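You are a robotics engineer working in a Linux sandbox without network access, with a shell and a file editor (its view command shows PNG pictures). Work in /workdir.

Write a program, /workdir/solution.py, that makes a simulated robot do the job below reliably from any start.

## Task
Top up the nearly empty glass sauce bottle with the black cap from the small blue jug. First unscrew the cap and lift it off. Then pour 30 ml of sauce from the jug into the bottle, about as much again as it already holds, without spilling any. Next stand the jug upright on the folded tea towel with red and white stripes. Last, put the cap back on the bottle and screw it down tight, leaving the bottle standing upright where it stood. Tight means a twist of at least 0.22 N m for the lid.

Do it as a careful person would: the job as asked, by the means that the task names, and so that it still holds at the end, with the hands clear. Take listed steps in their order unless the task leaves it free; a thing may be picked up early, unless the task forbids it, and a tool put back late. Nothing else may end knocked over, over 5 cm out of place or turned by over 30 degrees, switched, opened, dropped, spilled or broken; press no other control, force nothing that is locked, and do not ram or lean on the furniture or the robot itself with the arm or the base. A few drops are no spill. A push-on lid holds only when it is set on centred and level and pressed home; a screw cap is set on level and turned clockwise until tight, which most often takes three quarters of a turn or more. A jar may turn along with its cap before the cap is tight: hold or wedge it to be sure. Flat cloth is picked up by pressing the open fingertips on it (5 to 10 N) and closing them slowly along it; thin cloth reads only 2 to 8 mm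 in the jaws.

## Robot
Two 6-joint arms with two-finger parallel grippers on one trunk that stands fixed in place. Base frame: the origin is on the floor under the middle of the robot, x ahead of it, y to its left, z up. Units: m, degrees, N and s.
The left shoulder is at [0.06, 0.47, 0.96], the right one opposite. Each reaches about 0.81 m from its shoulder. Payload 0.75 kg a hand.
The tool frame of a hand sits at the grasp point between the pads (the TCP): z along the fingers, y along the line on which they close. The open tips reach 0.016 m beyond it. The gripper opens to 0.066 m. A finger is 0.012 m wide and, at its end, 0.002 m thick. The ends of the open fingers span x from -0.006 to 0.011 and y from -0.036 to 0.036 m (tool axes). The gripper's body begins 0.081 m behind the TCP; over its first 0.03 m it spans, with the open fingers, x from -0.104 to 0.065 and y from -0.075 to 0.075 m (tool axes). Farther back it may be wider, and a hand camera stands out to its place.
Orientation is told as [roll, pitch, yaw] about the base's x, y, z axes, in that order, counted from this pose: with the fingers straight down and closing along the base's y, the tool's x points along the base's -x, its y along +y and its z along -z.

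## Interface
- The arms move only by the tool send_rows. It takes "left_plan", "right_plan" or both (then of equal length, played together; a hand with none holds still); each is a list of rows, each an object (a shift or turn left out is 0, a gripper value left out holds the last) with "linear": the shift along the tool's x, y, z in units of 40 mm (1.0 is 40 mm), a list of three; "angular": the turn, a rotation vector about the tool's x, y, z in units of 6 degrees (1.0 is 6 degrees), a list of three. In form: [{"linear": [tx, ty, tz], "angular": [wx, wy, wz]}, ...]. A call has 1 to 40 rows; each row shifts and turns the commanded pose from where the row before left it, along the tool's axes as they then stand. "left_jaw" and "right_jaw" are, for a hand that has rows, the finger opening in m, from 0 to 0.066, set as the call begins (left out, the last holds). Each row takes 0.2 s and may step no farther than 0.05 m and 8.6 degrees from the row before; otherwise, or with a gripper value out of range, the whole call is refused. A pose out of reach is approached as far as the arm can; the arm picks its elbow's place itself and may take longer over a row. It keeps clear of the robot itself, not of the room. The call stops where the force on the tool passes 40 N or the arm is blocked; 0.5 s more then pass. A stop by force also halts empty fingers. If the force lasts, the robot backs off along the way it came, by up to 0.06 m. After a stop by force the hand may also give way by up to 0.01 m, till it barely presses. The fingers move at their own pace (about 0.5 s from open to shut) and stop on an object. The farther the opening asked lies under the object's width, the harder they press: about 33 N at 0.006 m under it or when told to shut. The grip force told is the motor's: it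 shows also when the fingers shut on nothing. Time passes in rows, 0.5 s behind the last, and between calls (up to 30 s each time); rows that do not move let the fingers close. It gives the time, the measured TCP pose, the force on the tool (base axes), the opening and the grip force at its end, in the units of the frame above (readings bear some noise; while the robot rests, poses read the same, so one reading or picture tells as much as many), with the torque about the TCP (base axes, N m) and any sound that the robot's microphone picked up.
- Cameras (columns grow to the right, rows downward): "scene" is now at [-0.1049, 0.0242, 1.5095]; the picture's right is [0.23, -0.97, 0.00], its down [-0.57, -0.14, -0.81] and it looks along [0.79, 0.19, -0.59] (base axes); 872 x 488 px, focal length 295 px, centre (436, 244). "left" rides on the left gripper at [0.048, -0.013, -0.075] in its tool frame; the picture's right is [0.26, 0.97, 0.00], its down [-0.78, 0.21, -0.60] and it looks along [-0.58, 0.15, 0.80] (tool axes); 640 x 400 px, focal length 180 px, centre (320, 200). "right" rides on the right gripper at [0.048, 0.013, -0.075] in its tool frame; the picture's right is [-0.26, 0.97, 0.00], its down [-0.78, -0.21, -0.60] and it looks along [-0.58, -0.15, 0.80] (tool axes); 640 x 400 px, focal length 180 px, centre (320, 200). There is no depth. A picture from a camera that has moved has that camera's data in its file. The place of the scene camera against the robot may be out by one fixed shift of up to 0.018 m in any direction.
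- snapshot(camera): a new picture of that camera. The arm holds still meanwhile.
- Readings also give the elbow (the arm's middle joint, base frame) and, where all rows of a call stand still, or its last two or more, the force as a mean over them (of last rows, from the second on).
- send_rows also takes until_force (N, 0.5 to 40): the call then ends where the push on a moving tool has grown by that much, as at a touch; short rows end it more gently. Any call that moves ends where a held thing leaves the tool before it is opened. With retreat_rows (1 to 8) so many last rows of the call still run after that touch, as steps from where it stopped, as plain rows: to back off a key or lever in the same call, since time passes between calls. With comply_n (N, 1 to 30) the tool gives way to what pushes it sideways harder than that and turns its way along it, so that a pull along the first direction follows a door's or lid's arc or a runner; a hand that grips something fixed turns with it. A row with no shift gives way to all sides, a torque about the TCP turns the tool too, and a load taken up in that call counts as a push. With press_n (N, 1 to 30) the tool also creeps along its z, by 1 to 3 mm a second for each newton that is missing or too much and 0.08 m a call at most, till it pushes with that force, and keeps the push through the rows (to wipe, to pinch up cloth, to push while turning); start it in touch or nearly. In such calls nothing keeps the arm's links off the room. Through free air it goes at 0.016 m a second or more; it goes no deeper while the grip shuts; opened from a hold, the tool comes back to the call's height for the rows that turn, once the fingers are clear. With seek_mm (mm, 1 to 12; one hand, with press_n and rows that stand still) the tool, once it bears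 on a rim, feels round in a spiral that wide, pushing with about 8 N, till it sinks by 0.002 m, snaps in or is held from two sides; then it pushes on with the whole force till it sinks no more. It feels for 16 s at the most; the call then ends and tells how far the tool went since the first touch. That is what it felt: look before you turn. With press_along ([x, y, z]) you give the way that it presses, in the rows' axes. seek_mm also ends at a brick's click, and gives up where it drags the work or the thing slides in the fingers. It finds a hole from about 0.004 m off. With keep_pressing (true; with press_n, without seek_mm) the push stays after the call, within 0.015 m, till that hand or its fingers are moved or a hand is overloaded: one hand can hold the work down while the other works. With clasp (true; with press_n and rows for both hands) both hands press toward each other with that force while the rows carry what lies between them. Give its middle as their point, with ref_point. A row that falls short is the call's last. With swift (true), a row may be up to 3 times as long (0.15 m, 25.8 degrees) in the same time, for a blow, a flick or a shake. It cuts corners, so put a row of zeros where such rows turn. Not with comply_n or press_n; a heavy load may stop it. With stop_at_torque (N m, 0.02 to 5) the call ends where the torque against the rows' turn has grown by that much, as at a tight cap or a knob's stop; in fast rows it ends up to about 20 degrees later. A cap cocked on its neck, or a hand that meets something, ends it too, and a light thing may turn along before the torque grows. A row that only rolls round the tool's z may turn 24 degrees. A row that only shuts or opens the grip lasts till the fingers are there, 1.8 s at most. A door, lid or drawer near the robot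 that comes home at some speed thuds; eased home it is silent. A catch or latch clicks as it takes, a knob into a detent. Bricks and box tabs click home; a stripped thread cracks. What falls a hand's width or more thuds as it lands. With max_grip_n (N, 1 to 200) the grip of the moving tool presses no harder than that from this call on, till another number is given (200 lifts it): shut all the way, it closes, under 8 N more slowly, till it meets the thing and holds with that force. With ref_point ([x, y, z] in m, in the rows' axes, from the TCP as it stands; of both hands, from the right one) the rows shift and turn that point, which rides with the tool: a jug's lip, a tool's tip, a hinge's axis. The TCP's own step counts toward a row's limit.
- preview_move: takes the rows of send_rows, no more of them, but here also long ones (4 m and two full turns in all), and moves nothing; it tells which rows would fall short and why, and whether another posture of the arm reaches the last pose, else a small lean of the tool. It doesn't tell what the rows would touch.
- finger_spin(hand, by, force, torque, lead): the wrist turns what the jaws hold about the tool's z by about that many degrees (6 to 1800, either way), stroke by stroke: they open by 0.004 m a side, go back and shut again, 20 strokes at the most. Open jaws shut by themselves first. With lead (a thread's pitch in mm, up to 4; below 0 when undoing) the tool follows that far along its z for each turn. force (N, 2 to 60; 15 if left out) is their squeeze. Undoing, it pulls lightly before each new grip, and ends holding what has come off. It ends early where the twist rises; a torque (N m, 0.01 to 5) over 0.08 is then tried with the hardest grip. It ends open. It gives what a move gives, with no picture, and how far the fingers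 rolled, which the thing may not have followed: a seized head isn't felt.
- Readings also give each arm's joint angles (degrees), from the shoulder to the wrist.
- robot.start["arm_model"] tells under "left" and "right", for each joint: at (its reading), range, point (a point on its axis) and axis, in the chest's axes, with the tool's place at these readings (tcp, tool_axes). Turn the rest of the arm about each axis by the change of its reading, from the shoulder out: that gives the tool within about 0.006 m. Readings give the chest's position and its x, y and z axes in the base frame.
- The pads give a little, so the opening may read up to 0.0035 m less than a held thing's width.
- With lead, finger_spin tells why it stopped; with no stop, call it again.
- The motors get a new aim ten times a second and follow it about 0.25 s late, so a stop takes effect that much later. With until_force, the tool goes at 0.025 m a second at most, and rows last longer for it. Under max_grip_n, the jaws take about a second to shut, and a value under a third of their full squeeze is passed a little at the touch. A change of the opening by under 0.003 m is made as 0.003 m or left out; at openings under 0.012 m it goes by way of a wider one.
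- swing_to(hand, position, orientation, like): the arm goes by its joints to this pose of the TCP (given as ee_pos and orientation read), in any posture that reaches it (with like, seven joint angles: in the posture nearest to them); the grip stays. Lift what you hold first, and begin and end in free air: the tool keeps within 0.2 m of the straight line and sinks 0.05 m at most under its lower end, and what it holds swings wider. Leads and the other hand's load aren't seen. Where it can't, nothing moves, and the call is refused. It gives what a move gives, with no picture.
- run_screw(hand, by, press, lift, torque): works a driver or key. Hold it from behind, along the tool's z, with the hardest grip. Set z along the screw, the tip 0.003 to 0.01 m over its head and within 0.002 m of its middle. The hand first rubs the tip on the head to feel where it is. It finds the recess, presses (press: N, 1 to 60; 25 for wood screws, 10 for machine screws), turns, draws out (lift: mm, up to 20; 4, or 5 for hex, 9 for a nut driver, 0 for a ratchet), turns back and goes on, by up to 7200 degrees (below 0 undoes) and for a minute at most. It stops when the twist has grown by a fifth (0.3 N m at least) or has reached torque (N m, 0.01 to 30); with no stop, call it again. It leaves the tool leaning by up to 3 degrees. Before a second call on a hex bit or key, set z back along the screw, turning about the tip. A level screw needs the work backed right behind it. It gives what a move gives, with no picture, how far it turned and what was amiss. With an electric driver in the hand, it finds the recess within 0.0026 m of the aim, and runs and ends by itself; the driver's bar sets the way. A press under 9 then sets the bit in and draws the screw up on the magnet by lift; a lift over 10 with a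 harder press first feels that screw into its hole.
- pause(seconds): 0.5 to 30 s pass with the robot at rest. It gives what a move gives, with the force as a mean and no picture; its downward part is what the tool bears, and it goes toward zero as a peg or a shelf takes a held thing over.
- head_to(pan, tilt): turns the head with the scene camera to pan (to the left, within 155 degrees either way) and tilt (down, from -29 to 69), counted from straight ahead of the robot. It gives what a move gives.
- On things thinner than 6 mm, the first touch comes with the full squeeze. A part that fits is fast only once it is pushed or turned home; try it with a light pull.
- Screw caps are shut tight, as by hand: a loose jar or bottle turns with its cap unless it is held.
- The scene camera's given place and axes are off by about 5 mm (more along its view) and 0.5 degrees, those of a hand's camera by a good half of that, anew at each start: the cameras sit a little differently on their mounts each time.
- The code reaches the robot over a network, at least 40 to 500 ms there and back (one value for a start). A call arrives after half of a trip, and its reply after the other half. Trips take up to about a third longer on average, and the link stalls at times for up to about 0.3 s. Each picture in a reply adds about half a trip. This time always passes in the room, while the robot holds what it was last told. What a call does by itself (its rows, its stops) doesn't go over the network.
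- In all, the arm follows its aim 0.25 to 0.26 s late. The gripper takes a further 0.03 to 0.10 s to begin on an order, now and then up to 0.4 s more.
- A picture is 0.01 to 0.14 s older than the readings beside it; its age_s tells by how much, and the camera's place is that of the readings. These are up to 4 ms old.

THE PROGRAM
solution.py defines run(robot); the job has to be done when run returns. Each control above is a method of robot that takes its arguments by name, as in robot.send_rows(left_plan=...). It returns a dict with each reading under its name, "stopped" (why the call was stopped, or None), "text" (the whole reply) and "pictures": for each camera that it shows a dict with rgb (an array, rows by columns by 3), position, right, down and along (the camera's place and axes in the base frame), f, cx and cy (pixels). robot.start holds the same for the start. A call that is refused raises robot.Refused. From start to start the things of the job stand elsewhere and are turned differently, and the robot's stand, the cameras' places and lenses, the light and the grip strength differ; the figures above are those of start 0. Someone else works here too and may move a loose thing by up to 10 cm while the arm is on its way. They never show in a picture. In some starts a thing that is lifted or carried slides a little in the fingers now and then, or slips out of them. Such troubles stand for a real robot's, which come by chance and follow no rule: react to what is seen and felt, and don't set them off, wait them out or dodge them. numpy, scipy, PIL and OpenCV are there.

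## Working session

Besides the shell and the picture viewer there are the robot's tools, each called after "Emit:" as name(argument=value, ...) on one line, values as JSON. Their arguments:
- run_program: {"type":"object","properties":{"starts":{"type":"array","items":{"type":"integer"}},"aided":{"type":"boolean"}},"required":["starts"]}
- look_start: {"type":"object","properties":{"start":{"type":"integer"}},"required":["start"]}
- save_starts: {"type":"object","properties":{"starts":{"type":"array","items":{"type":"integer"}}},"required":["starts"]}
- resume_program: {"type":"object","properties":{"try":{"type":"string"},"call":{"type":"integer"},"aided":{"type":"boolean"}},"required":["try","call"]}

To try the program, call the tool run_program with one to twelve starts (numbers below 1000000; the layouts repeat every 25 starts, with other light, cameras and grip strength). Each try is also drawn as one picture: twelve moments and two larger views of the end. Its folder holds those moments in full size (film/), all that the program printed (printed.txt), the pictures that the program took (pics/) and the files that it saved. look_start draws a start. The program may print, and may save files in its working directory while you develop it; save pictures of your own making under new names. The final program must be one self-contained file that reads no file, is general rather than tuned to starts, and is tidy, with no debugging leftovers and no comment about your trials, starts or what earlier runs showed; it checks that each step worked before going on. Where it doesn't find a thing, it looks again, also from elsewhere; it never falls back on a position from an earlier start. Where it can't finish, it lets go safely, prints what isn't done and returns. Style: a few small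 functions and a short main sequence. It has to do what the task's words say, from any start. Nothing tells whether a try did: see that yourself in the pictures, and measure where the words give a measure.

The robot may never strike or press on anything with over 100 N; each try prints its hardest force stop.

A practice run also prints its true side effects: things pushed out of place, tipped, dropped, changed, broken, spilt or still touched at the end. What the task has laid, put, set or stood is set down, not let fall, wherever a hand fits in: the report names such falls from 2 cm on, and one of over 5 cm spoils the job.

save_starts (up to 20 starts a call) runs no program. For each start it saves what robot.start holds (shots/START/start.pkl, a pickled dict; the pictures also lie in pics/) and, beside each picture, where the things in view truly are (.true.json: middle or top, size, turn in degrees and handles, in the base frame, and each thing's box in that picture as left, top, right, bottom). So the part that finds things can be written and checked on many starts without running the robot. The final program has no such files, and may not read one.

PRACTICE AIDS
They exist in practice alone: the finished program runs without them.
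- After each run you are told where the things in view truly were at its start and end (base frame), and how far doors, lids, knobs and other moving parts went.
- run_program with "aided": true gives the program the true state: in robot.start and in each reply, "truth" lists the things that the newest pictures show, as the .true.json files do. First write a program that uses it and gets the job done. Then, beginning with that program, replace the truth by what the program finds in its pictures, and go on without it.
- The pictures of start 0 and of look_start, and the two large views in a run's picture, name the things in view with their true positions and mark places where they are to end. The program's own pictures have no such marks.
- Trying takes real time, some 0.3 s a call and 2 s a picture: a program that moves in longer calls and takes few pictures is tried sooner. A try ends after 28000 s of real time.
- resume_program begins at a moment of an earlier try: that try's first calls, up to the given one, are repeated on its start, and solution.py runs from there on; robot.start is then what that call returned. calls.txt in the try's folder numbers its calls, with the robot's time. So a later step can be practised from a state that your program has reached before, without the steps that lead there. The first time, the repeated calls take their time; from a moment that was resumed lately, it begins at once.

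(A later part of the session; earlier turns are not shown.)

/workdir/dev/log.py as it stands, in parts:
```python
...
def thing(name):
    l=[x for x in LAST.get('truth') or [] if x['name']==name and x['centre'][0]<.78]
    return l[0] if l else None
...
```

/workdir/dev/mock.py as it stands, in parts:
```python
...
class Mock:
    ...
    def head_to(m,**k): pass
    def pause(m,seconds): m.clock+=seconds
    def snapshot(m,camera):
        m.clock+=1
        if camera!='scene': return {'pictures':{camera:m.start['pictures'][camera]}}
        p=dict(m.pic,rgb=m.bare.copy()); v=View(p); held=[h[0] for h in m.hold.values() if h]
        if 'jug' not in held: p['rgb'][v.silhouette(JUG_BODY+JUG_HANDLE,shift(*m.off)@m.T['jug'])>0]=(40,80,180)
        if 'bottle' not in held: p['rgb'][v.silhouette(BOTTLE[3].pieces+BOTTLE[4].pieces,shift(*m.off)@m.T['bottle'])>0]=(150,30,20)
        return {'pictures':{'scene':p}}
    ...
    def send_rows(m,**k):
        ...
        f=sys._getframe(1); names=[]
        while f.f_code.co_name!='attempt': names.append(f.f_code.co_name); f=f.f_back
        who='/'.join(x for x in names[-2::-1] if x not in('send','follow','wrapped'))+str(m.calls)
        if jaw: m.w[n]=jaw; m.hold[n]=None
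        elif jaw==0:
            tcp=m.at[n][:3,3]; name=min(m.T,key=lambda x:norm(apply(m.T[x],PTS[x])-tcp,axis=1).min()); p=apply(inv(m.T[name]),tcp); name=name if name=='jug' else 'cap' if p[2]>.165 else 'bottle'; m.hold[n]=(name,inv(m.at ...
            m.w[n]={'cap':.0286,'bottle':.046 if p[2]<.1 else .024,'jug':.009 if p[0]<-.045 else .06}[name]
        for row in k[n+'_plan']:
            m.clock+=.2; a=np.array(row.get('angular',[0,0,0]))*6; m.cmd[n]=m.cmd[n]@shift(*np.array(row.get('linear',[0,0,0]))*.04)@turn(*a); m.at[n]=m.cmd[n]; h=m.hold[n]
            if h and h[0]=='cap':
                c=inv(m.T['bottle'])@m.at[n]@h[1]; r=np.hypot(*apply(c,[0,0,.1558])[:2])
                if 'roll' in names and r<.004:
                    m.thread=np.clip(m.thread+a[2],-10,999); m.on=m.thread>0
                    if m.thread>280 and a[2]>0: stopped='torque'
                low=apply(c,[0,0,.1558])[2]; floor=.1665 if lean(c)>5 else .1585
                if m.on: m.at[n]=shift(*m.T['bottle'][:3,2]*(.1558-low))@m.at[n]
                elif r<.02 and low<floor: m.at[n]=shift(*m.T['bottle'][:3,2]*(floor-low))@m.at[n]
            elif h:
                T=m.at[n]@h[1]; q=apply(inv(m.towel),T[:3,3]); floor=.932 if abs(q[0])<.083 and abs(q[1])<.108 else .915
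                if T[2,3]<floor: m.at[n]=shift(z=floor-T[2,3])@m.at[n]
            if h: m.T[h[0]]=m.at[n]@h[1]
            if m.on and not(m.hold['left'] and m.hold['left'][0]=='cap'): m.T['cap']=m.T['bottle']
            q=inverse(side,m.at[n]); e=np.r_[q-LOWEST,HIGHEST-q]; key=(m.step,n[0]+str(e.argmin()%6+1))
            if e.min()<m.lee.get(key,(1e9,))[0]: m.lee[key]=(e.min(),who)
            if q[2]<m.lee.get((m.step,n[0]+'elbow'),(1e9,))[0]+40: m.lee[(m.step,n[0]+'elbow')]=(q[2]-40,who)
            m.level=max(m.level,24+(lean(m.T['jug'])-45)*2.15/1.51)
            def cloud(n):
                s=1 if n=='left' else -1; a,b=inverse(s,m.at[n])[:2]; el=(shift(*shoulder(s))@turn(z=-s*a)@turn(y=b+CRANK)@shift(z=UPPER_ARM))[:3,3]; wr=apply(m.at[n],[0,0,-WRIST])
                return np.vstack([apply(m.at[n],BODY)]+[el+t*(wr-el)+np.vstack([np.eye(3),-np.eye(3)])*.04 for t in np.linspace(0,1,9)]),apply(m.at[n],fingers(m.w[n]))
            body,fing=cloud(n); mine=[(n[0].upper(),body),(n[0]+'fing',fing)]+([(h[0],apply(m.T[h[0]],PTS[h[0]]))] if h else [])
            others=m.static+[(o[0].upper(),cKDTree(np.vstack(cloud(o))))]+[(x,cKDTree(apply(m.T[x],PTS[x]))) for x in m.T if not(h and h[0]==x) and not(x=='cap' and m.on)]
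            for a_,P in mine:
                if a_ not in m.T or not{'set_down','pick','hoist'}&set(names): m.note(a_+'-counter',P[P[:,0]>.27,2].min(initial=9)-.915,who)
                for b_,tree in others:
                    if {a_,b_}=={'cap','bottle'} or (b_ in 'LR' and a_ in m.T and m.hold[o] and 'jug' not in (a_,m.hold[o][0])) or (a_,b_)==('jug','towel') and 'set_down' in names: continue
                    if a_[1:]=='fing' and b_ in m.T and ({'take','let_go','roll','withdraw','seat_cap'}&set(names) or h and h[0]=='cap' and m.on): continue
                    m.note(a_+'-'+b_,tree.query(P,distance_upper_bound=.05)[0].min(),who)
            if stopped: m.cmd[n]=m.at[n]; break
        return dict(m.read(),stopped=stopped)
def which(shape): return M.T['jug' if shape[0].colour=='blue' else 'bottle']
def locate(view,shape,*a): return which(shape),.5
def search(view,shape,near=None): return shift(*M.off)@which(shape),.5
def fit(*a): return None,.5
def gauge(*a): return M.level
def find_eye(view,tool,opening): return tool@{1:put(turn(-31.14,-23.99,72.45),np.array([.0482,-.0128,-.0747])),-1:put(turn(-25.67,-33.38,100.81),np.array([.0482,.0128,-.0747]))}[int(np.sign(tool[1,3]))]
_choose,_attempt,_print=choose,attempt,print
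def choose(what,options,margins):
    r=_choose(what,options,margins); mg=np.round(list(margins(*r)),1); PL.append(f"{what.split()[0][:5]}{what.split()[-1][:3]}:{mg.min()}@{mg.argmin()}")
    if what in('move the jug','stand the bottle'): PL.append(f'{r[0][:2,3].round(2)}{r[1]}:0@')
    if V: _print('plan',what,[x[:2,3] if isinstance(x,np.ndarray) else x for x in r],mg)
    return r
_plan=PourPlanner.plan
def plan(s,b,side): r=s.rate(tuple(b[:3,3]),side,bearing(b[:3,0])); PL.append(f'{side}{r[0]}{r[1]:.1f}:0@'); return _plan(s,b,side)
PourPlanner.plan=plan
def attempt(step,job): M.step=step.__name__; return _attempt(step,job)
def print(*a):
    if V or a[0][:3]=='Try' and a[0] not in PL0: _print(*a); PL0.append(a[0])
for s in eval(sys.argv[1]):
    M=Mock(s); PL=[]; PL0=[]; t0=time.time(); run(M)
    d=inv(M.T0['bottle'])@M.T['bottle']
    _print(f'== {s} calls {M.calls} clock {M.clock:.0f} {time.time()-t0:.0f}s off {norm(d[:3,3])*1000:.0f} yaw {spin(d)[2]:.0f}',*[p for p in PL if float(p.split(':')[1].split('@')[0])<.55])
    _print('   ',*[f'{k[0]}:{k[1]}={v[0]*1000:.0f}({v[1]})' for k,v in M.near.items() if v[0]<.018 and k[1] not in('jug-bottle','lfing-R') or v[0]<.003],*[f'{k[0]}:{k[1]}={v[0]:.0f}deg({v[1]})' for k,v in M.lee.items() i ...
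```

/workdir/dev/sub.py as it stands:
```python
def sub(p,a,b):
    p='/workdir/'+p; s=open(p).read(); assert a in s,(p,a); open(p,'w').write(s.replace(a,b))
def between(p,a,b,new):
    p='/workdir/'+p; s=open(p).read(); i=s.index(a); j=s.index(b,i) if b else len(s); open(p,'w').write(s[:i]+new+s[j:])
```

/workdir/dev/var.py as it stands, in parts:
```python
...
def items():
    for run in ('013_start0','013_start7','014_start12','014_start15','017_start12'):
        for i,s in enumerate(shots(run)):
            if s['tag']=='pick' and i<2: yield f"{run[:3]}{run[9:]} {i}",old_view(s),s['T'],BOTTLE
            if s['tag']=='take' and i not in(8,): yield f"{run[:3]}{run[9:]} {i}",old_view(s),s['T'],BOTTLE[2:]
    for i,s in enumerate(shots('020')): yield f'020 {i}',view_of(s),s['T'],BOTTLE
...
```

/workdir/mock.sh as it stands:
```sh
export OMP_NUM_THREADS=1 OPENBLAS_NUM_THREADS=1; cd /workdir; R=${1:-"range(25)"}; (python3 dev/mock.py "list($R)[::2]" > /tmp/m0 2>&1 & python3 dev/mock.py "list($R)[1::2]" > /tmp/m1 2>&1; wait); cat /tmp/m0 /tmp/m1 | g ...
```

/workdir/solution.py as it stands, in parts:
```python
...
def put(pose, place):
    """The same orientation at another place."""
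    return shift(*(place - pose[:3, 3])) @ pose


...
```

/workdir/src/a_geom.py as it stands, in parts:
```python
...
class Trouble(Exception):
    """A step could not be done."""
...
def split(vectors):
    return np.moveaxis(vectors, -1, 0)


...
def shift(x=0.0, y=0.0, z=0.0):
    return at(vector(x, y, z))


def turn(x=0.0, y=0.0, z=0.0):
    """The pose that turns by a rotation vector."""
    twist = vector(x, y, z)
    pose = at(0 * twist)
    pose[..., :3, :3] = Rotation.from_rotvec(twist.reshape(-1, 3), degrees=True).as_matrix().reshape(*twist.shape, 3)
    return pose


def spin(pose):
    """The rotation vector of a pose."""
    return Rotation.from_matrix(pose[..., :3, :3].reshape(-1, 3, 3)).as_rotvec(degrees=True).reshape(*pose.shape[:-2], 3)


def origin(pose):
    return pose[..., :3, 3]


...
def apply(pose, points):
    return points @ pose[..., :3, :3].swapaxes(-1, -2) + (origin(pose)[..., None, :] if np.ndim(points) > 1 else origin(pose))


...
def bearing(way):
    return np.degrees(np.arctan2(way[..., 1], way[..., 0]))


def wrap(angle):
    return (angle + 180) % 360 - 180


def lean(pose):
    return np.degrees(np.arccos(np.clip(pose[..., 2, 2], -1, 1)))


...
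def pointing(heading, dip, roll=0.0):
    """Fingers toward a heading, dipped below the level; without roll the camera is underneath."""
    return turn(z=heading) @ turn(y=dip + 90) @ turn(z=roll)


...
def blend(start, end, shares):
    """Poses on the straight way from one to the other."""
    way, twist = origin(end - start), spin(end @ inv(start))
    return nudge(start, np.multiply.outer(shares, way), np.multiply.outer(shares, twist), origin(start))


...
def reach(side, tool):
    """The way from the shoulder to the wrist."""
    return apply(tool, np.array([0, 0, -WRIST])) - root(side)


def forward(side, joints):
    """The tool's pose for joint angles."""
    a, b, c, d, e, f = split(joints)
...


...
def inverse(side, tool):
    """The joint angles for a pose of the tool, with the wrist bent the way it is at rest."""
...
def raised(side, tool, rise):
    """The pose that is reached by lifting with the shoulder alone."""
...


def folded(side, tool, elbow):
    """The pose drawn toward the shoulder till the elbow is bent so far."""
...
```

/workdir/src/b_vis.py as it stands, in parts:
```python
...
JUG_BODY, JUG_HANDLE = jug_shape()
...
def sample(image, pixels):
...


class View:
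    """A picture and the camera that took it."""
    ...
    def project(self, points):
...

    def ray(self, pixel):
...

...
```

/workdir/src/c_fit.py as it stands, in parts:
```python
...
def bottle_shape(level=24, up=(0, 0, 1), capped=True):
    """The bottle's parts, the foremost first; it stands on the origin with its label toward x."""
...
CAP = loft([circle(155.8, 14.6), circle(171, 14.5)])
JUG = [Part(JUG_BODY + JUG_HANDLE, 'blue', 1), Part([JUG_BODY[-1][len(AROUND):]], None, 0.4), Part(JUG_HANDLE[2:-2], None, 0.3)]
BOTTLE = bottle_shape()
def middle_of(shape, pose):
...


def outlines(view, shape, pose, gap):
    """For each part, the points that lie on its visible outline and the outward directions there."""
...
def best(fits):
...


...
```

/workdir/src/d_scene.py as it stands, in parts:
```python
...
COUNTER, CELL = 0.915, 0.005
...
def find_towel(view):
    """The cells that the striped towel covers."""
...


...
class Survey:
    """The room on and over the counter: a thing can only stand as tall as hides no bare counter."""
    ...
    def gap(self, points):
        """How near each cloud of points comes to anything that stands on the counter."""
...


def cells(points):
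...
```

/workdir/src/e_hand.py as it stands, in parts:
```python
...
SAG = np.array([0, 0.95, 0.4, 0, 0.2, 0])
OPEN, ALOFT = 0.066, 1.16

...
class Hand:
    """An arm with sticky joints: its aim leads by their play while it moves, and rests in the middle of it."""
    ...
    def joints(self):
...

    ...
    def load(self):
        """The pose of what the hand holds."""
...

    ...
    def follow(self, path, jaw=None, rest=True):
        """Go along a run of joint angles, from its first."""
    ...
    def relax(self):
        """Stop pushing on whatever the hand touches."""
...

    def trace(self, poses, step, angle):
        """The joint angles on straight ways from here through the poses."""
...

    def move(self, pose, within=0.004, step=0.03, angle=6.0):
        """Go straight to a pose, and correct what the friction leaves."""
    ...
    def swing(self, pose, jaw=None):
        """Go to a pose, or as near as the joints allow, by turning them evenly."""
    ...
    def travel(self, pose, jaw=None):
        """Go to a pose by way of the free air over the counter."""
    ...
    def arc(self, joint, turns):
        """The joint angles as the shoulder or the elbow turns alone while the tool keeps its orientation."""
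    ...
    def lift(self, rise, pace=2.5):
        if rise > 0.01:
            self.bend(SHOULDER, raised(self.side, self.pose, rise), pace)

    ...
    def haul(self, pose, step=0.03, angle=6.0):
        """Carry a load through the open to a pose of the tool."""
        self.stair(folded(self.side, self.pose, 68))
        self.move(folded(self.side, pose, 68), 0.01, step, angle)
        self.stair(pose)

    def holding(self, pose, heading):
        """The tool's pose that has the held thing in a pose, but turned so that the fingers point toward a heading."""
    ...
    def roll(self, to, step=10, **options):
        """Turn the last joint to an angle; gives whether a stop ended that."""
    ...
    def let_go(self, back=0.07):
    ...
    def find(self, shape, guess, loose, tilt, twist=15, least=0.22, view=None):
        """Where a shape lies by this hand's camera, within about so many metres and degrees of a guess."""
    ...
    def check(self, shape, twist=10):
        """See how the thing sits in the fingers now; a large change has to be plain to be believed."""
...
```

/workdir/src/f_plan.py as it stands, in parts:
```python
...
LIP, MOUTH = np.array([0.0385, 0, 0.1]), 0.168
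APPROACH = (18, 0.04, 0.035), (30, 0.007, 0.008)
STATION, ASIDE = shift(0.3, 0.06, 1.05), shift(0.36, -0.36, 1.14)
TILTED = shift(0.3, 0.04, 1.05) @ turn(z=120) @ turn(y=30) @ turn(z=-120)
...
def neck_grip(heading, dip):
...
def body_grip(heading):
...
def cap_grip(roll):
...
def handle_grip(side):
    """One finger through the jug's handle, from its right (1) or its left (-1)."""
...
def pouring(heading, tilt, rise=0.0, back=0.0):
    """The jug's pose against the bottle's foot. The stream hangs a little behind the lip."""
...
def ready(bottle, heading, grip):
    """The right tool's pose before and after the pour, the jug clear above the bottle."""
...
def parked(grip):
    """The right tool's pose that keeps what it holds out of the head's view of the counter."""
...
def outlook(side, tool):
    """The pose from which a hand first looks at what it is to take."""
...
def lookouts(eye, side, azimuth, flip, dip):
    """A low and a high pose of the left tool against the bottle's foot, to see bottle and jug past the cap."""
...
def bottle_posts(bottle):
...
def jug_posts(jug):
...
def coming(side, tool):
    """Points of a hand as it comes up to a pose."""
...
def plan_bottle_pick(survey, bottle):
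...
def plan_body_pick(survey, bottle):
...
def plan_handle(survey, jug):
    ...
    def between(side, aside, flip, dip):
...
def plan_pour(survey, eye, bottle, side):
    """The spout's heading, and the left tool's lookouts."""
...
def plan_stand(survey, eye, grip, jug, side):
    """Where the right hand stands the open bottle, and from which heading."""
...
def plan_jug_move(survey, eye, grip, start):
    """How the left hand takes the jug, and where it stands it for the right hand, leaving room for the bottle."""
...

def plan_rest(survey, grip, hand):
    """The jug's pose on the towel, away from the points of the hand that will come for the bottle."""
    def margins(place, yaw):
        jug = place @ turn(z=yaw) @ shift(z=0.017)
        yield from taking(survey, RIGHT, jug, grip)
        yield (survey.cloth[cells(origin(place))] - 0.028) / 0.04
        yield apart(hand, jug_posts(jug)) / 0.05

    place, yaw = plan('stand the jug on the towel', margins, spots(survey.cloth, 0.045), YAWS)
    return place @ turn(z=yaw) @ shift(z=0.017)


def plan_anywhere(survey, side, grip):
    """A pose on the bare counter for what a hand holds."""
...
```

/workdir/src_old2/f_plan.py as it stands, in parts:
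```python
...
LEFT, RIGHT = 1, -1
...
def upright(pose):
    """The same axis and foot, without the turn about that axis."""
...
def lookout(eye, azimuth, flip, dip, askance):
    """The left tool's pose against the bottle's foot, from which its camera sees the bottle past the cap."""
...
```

```bash
cd /workdir; cat > src/g_job.py <<'E'
# ---------------------------------------------------------------- finding, taking and setting down

def scene(job):
    return View(job.robot.snapshot(camera='scene')['pictures']['scene'])


def pictures(job):
    """Pictures of the counter: from the head, from the head turned, then from an empty hand."""
    yield scene(job)
    for pan in (32, -12, 10):
        job.robot.head_to(pan=pan, tilt=40)
        yield scene(job)
    for hand in (job.left, job.right):
        if hand.held is None:
            hand.swing(shift(0.38, 0.16 * hand.side, 1.2) @ pointing(-30 * hand.side, 40))
            view = hand.look()
            hand.swing(hand.home)
            yield view


def seek(job, shape, name):
    """Where a thing stands, and the head's picture of the counter."""
    for count, view in enumerate(pictures(job)):
        pose, quality = search(view, shape)
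        if quality > 0.27:
            return pose, view if count < 4 else scene(job)
    raise Trouble(f'the {name} is not to be seen on the counter')


def bottle_now(job):
    return bottle_shape(job.level, capped=job.capped)


def approach(hand, shape, guess, least):
    """A first look at a thing from near by."""
    pose = hand.find(shape, guess, 0.04, 7, 20, least)
    if norm(middle_of(shape, pose) - middle_of(shape, guess)) > 0.055:
        raise Trouble(f'what the {hand.name} hand came for has moved')
    return pose


def take(hand, shape, guess, grip, width, backs, least=0.19):
    """Home in on a thing that is in view and shut on it; grip gives the tool's pose for a pose of the thing."""
    pose = approach(hand, shape, guess, least)
    for back, loose, tilt in zip(backs, (0.015, 0.006), (4, 2)):
        hand.move(grip(pose) @ shift(z=-back), 0.003)
        pose = hand.find(shape, pose, loose, tilt, least=least)
    hand.move(grip(pose), 0.0015, 0.01)
    held = inv(hand.pose) @ pose
    if abs(hand.grip(0) - width) > 0.003:
        raise Trouble(f'the {hand.name} hand did not get a proper hold')
    hand.held = held
    return pose


def grasp(job, hand, shape, seen, grip, width, backs, opening=OPEN):
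    """Shut on a thing that the head has seen on the counter; gives its pose by this hand's readings."""
    hand.travel(outlook(hand.side, grip(seen)), opening)
    pose = take(hand, shape, job.drift @ seen, grip, width, backs, 0.22)
    job.drift = at(origin(pose - seen))
    return pose


def lift_off(hand, shape):
    """Raise a thing a little, and put it back if it does not sit firmly."""
    stood, grasped = hand.load, hand.held
    hand.lift(0.035, 0.8)
    hand.check(shape)
    slid = hand.held @ inv(grasped)
    if norm(origin(slid)) > 0.01 or norm(spin(slid)[:2]) > 16:
        set_down(hand, stood @ inv(hand.held), 0.04)
        raise Trouble(f'what the {hand.name} hand lifted slid in its fingers')


def hoist(job, hand, height):
    hand.lift(COUNTER + job.drift[2, 3] + height - hand.load[2, 3])


def lower(hand, tool):
    """Sink toward a pose of the tool till the hand no longer follows, and leave its load there."""
    hand.lift(tool[2, 3] + 0.035 - hand.pose[2, 3])
    path, lags = hand.arc(SHOULDER, np.degrees(np.arange(0.005, 0.1, 0.005) / norm(reach(hand.side, tool)[:2]))), []
    for step in zip(path, path[1:]):
        hand.follow(step, rest=False)
        lags.append(hand.pose[2, 3] - forward(hand.side, step[1])[2, 3])
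        if lags[-1] > min(lags) + 0.008:
            hand.relax()
            hand.let_go()
            return hand.travel(hand.home)
    raise Trouble(f'the {hand.name} hand finds nothing to set its thing on')


def set_down(hand, tool, height):
    hand.haul(raised(hand.side, tool, height), 0.022, 4.5)
    lower(hand, tool)


def park(job):
    """Take what the right hand holds out of the head's view of the counter."""
    right = job.right
    if norm(origin(right.load - ASIDE)) > 0.05:
        if right.load[2, 3] < COUNTER + 0.18:
            hoist(job, right, 0.22)
        right.haul(parked(inv(right.held)))


def fetch_by_neck(job):
    """The left hand lifts the shut bottle."""
    shape = bottle_now(job)
    seen, view = seek(job, shape, 'bottle')
    heading, dip = plan_bottle_pick(Survey(view, [(shape, seen)]), seen)
    stood = grasp(job, job.left, shape, seen, lambda pose: upright(pose) @ neck_grip(heading, dip), 0.024, [0.05])
    job.first = job.first or SimpleNamespace(seen=seen, stood=stood, heading=heading, dip=dip)
    lift_off(job.left, shape)
    hoist(job, job.left, 0.135)


def fetch_by_body(job):
    """The right hand lifts the bottle."""
    if job.right.held is None:
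        shape = bottle_now(job)
        seen, view = seek(job, shape, 'bottle')
        heading = plan_body_pick(Survey(view, [(shape, seen)], jug_posts(job.jug)), seen)
        grasp(job, job.right, shape, seen, lambda pose: upright(pose) @ body_grip(heading), 0.046, (0.085, 0.05))
        lift_off(job.right, shape)
        park(job)


def fetch_jug(job):
    """The right hand lifts the jug by its handle."""
    if job.right.held is None:
        seen, view = seek(job, JUG, 'jug')
        job.side = plan_handle(Survey(view, [(JUG, seen)]), seen)
        grasp(job, job.right, JUG, seen, lambda pose: pose @ handle_grip(job.side), 0.009, (0.06, 0.03), 0.032)
        lift_off(job.right, JUG)
    park(job)


# ---------------------------------------------------------------- the cap

def offer(job):
    """Hold the bottle aslant, its top toward the left hand; gives its shape with the sauce lying level."""
    right = job.right
    if lean(right.load) < 15:
        right.move(right.holding(STATION, 90), 0.01)
        right.move(right.holding(TILTED, 90))
    shape = bottle_shape(job.level, right.load[2, :3], job.capped)
    right.check(shape[job.capped:])
    return shape


def grip_cap(job, roll):
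    """Shut the left hand on the cap, which is on the bottle."""
    left = job.left
    left.swing(TILTED @ cap_grip(roll) @ shift(z=-0.09), 0.048)
    shape = offer(job)
    take(left, shape, job.right.load, lambda pose: upright(pose) @ cap_grip(roll), 0.0285, (0.045, 0.022))
    left.check(shape)
    left.held = turn(x=180) @ upright(turn(x=180) @ left.held @ shift(z=0.1558))
    left.cover = [apply(left.held @ shift(z=-0.1558), piece) for piece in CAP]


def withdraw(job):
    """Draw the left hand away from the bottle, with the cap if a light pull shows it loose."""
    left, right = job.left, job.right
    before = inv(right.pose) @ left.pose
    left.follow(left.trace([left.pose @ shift(z=-0.014)], 0.004, 2))
    job.capped = bool((inv(right.pose @ before) @ left.pose)[2, 3] > -0.007 or left.opening < 0.02)
    if job.capped:
        left.relax()
        left.let_go()
    else:
        left.move(left.pose @ shift(z=-0.05), 0.01, 0.01)


def seat_cap(job, across):
    """Hook the cap's lower edge over the neck, tip it on, and leave it there if it sinks into place."""
    left, right = job.left, job.right

    def over(bottle, ahead, height, tilt):
        return upright(bottle) @ turn(z=90) @ shift(ahead / 1000, across, MOUTH + height / 1000) @ turn(y=tilt) @ inv(left.held)

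    def feel(*keys):
        left.follow(left.trace([over(bottle, *key) for key in keys], 0.002, 2), rest=False)
        return [1000 * ((inv(base) @ left.load)[2, 3] - MOUTH) for base in (bottle, right.pose @ link)]

    if lean(right.load) < 15:
        left.swing(over(TILTED, 5, 80, 22))
    shape, bottle = offer(job), right.load
    for height, loose, tilt in ((45, 0.03, 7), (20, 0.008, 3), (12, 0.004, 2)):
        left.move(over(bottle, 5, height, 22), 0.002)
        bottle = left.find(shape, bottle, loose, tilt, least=0.19)
    link = inv(right.pose) @ bottle
    left.move(over(bottle, 5, 10, 22), 0.001)
    touch, rim = feel((5, -6, 22))
    sunk = rim - feel((5, touch + 2, 22), (-6, touch + 1.5, 22), (-5, touch - 4, 0), (-1, touch - 12, 0))[1]
    if sunk < 4.5:
        return withdraw(job)
    job.capped = True
    left.relax()
    left.let_go()


def twist(job, to, **options):
    """Turn the cap till the last joint has an angle; gives whether the cap stopped that, and how far it went."""
    start = job.left.joints[5]
    stopped = job.left.roll(to, **options)
    job.turned += start - job.left.joints[5]
    return stopped and job.left.held is not None, start - job.left.joints[5]


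def tighten(job):
    """Turn the cap clockwise; gives whether it resisted twice at the same place."""
    for count in range(5):
        stopped, angle = twist(job, -160, step=6, stop_at_torque=0.35)
        if not stopped or (count and angle < 30):
            return stopped
    return False


# ---------------------------------------------------------------- the sauce

FIRST_LEVEL, WANTED, PER_MM, PER_DEGREE = 24, 30, 1.51, 2.15


class Pour:
    """The jug over the open bottle, watched by the left hand. Pictures and the jug are told from the bottle's foot."""

    def __init__(self, job, seen, heading):
        self.job, self.left, self.right, self.heading = job, job.left, job.right, heading
        self.bottle, self.base, self.held = job.drift @ seen, upright(job.drift @ seen), job.right.held

    @property
    def jug(self):
        return inv(self.base) @ self.right.pose @ self.held

    def steer(self, *stage):
        self.right.move(self.base @ pouring(self.heading, *stage) @ inv(self.held), 0.002, 0.01, 2)

    def look(self, lookout=None):
        """A picture from where the left hand is, or from a lookout."""
        if lookout is not None and norm(origin(upright(self.bottle) @ lookout - self.left.pose)) > 0.015:
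            self.left.move(upright(self.bottle) @ lookout, 0.01)
        view = self.left.look()
        if lookout is not None:
            self.bottle = self.left.find(bottle_now(self.job), self.bottle, 0.01, 4, view=view)
        elif fit([view], bottle_now(self.job), self.bottle, self.bottle, [0.001] * 3 + [0.5] * 3)[1] < 0.2:
            raise Trouble('the bottle is no longer under the spout')
        view.pose = inv(upright(self.bottle)) @ view.pose
        return view

    def align(self, lookouts, loose, tilt):
        """Find the jug from two heights, as one picture does not tell how far away it is."""
        views = [self.look(lookout) for lookout in lookouts]
        jug = self.left.find(JUG, self.jug, loose, tilt, tilt, view=views[0])
        depths = np.outer(np.linspace(-0.02, 0.02, 9), views[0].ray(views[0].project(middle_of(JUG, jug))))
        jug, quality = best(fit(views, JUG, guess, jug, [0.02] * 3 + [10] * 3) for guess in at(depths) @ jug)
        if quality < 0.22:
            raise Trouble('the two pictures of the jug do not agree')
        self.base = at(apply(self.right.pose @ self.held, LIP) - apply(jug, LIP))
        self.held = inv(self.right.pose) @ self.base @ jug

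    def track(self, view):
        """Correct the lip's place across the line of sight."""
        lip = apply(self.left.find(JUG, self.jug, 0.005, 2.5, 2.5, view=view), LIP)
        miss, sight = lip - apply(self.jug, LIP), view.ray(view.project(lip))
        miss -= sight * (miss @ sight)
        if norm(miss) > 0.008:
            raise Trouble('the jug has slid in the fingers')
        self.base = at(-miss) @ self.base

    def trickle(self):
        """Tilt the jug bit by bit till the sauce has risen far enough."""
        job, tilt, bottle = self.job, APPROACH[-1][0], inv(upright(self.bottle)) @ self.bottle
        view = self.look()
        error = gauge(view, bottle, job.level - 2) - job.level
        while (missing := WANTED - PER_MM * (job.level - FIRST_LEVEL)) > 1.5:
            tilt += np.clip(0.75 * missing / PER_DEGREE, 0.8, 3.5)
            if tilt > 88:
                raise Trouble('the jug gives no more sauce')
            self.track(view)
            self.steer(tilt)
            job.robot.pause(seconds=1.5 if missing < 15 else 0.5)
            view = self.look()
            job.level = gauge(view, bottle, job.level + error) - error

    def leave(self):
        """Tilt the jug back, let it drip off, and take both hands away."""
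        if self.right.held is not None and lean(self.jug) > 12:
            if lean(self.jug) > 34:
                self.steer(max(lean(self.jug) - 14, 32), 0.003)
                self.job.robot.pause(seconds=1.5)
            self.right.move(ready(self.base, self.heading, inv(self.held)), 0.01)
            park(self.job)
        self.left.travel(self.left.home)


def find_pour(job):
    """Where the open bottle stands, the spout's heading for it, and the left hand's lookouts."""
    seen, view = seek(job, bottle_now(job), 'open bottle')
    return seen, *plan_pour(Survey(view, [(bottle_now(job), seen)]), job.left.eye, seen, job.side)


# ---------------------------------------------------------------- the steps of the job

def lift_bottle(job):
    """take up the bottle"""
    left, right = job.left, job.right
    if right.held is None:
        if left.held is None:
            fetch_by_neck(job)
        label = -bearing(inv(left.held)[:3, 2])
        left.haul(left.holding(STATION, -55 + np.clip(wrap(-40 - label), -30, 40)))
        right.swing(STATION @ body_grip(90) @ shift(z=-0.12))
        take(right, BOTTLE[2:], left.load, lambda pose: upright(pose) @ body_grip(90), 0.046, [0.06])
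        left.let_go(0.1)
        left.swing(left.home)
    right.check(BOTTLE[1:])
    right.haul(parked(inv(right.held)))


def move_jug(job):
    """stand the jug where the right hand can take its handle"""
    left = job.left
    if left.held is None:
        seen, view = seek(job, JUG, 'jug')
        survey = Survey(view, [(JUG, seen)])
        grip, job.jug = plan_jug_move(survey, left.eye, inv(job.right.held), seen)
        job.height = plan_height(survey, grip, seen, job.jug)
        grasp(job, left, JUG, seen, lambda pose: pose @ grip, 0.06, (0.085, 0.055))
        lift_off(left, JUG)
    hoist(job, left, job.height)
    set_down(left, job.drift @ job.jug @ inv(left.held), job.height)
    job.jug, view = seek(job, JUG, 'jug')
    job.side = plan_handle(Survey(view, [(JUG, job.jug)]), job.jug)


def unscrew(job):
    """unscrew the cap and lift it off"""
    left, right = job.left, job.right
    if job.capped:
        grip_cap(job, 160)
        left.roll(160)
        withdraw(job)
    if job.capped:
        raise Trouble('the cap is still on')
    left.swing(left.home)
    right.move(right.holding(STATION, 90), 0.01)
    right.haul(parked(inv(right.held)))


def stand_bottle(job):
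    """stand the open bottle near the jug"""
    right = job.right
    fetch_by_body(job)
    park(job)
    right.check(bottle_now(job))
    job.jug, view = seek(job, JUG, 'jug')
    job.side = plan_handle(Survey(view, [(JUG, job.jug)]), job.jug)
    place, job.heading = plan_stand(Survey(view), job.left.eye, inv(right.held), job.jug, job.side)
    set_down(right, right.holding(job.drift @ place, job.heading), 0.2)
    find_pour(job)


def pour(job):
    """pour 30 ml into the bottle"""
    fetch_jug(job)
    seen, heading, (low, high) = find_pour(job)
    stream = Pour(job, seen, heading)
    try:
        job.left.travel(stream.base @ high)
        stream.bottle = approach(job.left, bottle_now(job), stream.bottle, 0.22)
        job.right.move(ready(stream.base, heading, inv(stream.held)), 0.01)
        stream.steer(*APPROACH[0])
        stream.align((low, high), 0.03, 10)
        stream.steer(*APPROACH[1])
        stream.align((high, low), 0.008, 4)
        stream.trickle()
    finally:
        stream.leave()


def rest_jug(job):
    """stand the jug on the towel"""
    right = job.right
    fetch_jug(job)
    right.check(JUG)
    bottle, view = seek(job, bottle_now(job), 'open bottle')
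    survey = Survey(view, posts=bottle_posts(bottle))
    place = plan_rest(survey, inv(right.held), coming(RIGHT, upright(bottle) @ body_grip(job.heading)))
    tool = job.drift @ place @ inv(right.held)
    right.haul(raised(RIGHT, tool, 0.19), 0.022, 4.5)
    towel = find_towel(scene(job))
    if (towel & survey.towel).any() and (towel & ~survey.towel).sum() > 0.2 * survey.towel.sum():
        raise Trouble('the towel has moved')
    lower(right, tool)
    job.jug, quality = search(scene(job), JUG, origin(place))
    if quality < 0.25 or survey.cloth[cells(origin(job.jug))] < 0.022:
        raise Trouble('the jug does not stand well on the towel')


def screw_on(job):
    """put the cap back on and screw it tight"""
    left = job.left
    fetch_by_body(job)
    if left.held is not None:
        seat_cap(job, next(job.offsets))
        job.turned = 0
        if not job.capped:
            raise Trouble('the cap did not go onto the neck')
    job.capped = True
    grip_cap(job, -160)
    resisted = tighten(job)
    if resisted and job.turned < 150:
        twist(job, 160)
    withdraw(job)
    if not job.capped or job.turned < (150 if resisted else 600):
        raise Trouble('the cap is not tight')
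    left.swing(left.home)


def return_bottle(job):
    """stand the bottle where it stood"""
    left, right, first, shape = job.left, job.right, job.first, bottle_now(job)
    if left.held is None and right.held is None:
        fetch_by_neck(job)
    elif left.held is None:
        right.move(right.holding(STATION, 90), 0.01)
        right.check(shape[1:], 90)
        heading = -55 + np.clip(wrap(bearing(right.load[:3, 0]) - bearing(first.stood[:3, 0]) + first.heading + 55), -30, 40)
        left.swing(shift(z=-0.045) @ STATION @ neck_grip(heading, first.dip) @ shift(z=-0.12), OPEN)
        take(left, shape, right.load, lambda pose: upright(pose) @ neck_grip(heading, first.dip), 0.024, [0.06])
        right.let_go(0.1)
        right.swing(right.home)
        left.check(shape)
    set_down(left, left.holding(upright(first.stood), first.heading), 0.135)
    bottle, quality = search(scene(job), shape, origin(first.seen))
    if quality < 0.22 or norm(origin(bottle - first.seen)) > 0.03:
        raise Trouble('the bottle does not stand where it stood')


STEPS = [lift_bottle, move_jug, unscrew, stand_bottle, pour, rest_jug, screw_on, return_bottle]


def recover(job):
    """Send the empty hands home, and a hand that has the cap on the bottle."""
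    for hand in (job.left, job.right):
        if hand.opening < 0.004 or (job.capped and hand.cover):
            hand.held = None
        if hand.held is None and norm(origin(hand.pose - hand.home)) > 0.04:
            with suppress(Trouble):
                hand.let_go()
            hand.travel(hand.home)


def attempt(step, job):
    """Try a step a few times; gives whether it worked."""
    for _ in range(5):
        try:
            step(job)
            return True
        except (Trouble, job.robot.Refused) as trouble:
            print(f'Trying to {step.__doc__}: {trouble}.')
        with suppress(Trouble, job.robot.Refused):
            recover(job)
    return False


def give_up(job):
    """Stand whatever the hands still hold on the counter."""
    for hand in (job.right, job.left):
        with suppress(Trouble, job.robot.Refused):
            hoist(job, hand, 0.22)
            grip = inv(hand.held)
            set_down(hand, job.drift @ plan_anywhere(Survey(scene(job)), hand.side, grip) @ grip, 0.2)


def run(robot):
    readings = dict(robot.start)
    job = SimpleNamespace(robot=robot, left=Hand(robot, 'left', readings), right=Hand(robot, 'right', readings),
                          drift=np.eye(4), first=None, level=FIRST_LEVEL, capped=True, turned=0,
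                          offsets=cycle((0, 0.0015, -0.0015, 0.003, -0.003)))
    for count, step in enumerate(STEPS):
        if not attempt(step, job):
            give_up(job)
            return print('Not done:', '; '.join(step.__doc__ for step in STEPS[count:]))
    print('Done.')
E
cat > /tmp/ed.py <<'E'
import sys; sys.path.insert(0,'/workdir/dev')
from sub import *
sub('src/e_hand.py',"""        if rise > 0.01:
            self.bend""","""        if abs(rise) > 0.01:
            self.bend""")
sub('src/f_plan.py',"def plan_rest(",'''def plan_height(survey, grip, start, end):
    """How high the left hand carries the jug: low, unless something stands in the way."""
    tools = [raised(LEFT, jug @ grip, 0.065) for jug in (start, end)]
    tools = [tools[0], *(folded(LEFT, tool, BENT) for tool in tools), tools[1]]
    way = np.concatenate([blend(*pair, np.linspace(0, 1, 12)) for pair in zip(tools, tools[1:])]) @ inv(grip)
    return 0.065 if survey.gap(apply(way, np.vstack(JUG_BODY[:2] + JUG_HANDLE[-5:]))).min() > 0.025 else 0.165


def plan_rest(''')
sub('src/e_hand.py',"OPEN, ALOFT = 0.066, 1.16","OPEN, ALOFT, BENT = 0.066, 1.16, 68")
sub('src/e_hand.py',"self.pose, 68)","self.pose, BENT)"); sub('src/e_hand.py',"pose, 68)","pose, BENT)")
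p='dev/mock.py'
between(p,"def which(shape)",None,'''def which(shape): return M.T['jug' if shape[0].colour=='blue' else 'bottle']
def framed(view): return inv(upright(M.T['bottle'])) if view.pose[2,3]<.6 else np.eye(4)
def visible(view,shape,T):
    o=[(len(P),sample(view.clear,view.project(P)[None]).sum()) for _,P,_ in outlines(view,shape,T,3) if len(P)]; return sum(b for a,b in o)/max(1,sum(a for a,b in o))
def locate(view,shape,*a):
    T=framed(view)@which(shape); key=(M.step,shape[0].colour=='blue',sys._getframe(2).f_code.co_name); v=visible(view,shape,T); M.vis[key]=min(M.vis.get(key,1),v)
    if key[2] in('track','align'): M.vis[key+('lip',)]=min(M.vis.get(key+('lip',),1),sample(view.clear,view.project(apply(T,LIP))[None,None])[0,0])
    return T,.5
def search(view,shape,near=None): return shift(*M.off)@which(shape),.5
def fit(views,shape,*a):
    if len(views)>1: M.vis[(M.step,True,'second')]=min(M.vis.get((M.step,True,'second'),1),visible(views[1],shape,framed(views[1])@which(shape)))
    return framed(views[0])@which(shape),.5
_gauge=gauge
def gauge(v,b,a): _gauge(v,b,a); return M.level
def find_eye(view,tool,opening): return tool@{1:put(turn(-31.14,-23.99,72.45),np.array([.0482,-.0128,-.0747])),-1:put(turn(-25.67,-33.38,100.81),np.array([.0482,.0128,-.0747]))}[int(np.sign(tool[1,3]))]
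_choose,_attempt,_print=choose,attempt,print
def choose(what,table,*choices):
    r=_choose(what,table,*choices); t=f"{what.split()[0][:5]}{what.split()[-1][:3]}={table.max():.2f}"+(str([int(x) for x in r]).replace(' ','') if what=='pour' else '')
    if t not in PL and (table.max()<.6 or what=='pour'): PL.append(t)
    if V: _print('plan',what,[x[:2,3] if isinstance(x,np.ndarray) else x for x in r],table.max())
    return r
_ph=plan_height
def plan_height(s,g,a,b):
    h=_ph(s,g,a,b); PL.append(f'jug{b[:2,3].round(2)}h{h}'); return h
def attempt(step,job): M.step=step.__name__; return _attempt(step,job)
def print(*a):
    if V or a[0][:3] in('Try','Not') and a[0] not in PL0: _print(*a); PL0.append(a[0])
if os.environ.get('EXTRA'): exec(os.environ['EXTRA'])
for s in eval(sys.argv[1]):
    M=Mock(s); M.vis={}; PL=[]; PL0=[]; t0=time.time(); run(M)
    d=inv(M.T0['bottle'])@M.T['bottle']
    _print(f'== {s} calls {M.calls} clock {M.clock:.0f} {time.time()-t0:.0f}s off {norm(d[:3,3])*1000:.0f} yaw {spin(d)[2]:.0f}',*PL)
    _print('   ',*[f'{k[0]}:{k[1]}={v[0]*1000:.0f}({v[1]})' for k,v in M.near.items() if v[0]<.018 and k[1] not in('jug-bottle','lfing-R') or v[0]<.004],*[f'{k[0]}:{k[1]}={v[0]:.0f}deg({v[1]})' for k,v in M.lee.items() if v[0]<-1],
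      *[f'vis{k[0][:4]}{"J" if k[1] else "B"}{"".join(k[2:])}={v:.2f}' for k,v in M.vis.items() if v<(.6 if k[0]=='pour' else .35)],flush=True)
''')
sub(p,"            m.level=max(","""            dq=q-q0; need=62 if h and h[0]=='jug' else 47 if h and h[0]=='bottle' else 41
            if dq[1]*dq[2]<0 and min(abs(dq[1:3]))>.05 and q[2]-need<m.lee.get((m.step,n[0]+'both'),(1e9,))[0]: m.lee[(m.step,n[0]+'both')]=(q[2]-need,who)
            m.level=max(""")
sub(p,"            m.clock+=.2; a=","            q0=inverse(side,m.at[n]); m.clock+=.2; a=")
sub(p,"if a_ not in m.T or not{'set_down','pick','hoist'}&set(names)","if a_ not in m.T or not{'lower','lift_off','hoist'}&set(names)")
sub(p,"and 'set_down' in names: continue","and 'lower' in names: continue")
E
python3 /tmp/ed.py; export OMP_NUM_THREADS=1 OPENBLAS_NUM_THREADS=1; /usr/bin/time -v python3 dev/mock.py "[7]" -v 2>&1 | grep -vE "^\s+[A-Z]" ; 
```

```text
bash: line 756: /usr/bin/time: No such file or directory
```

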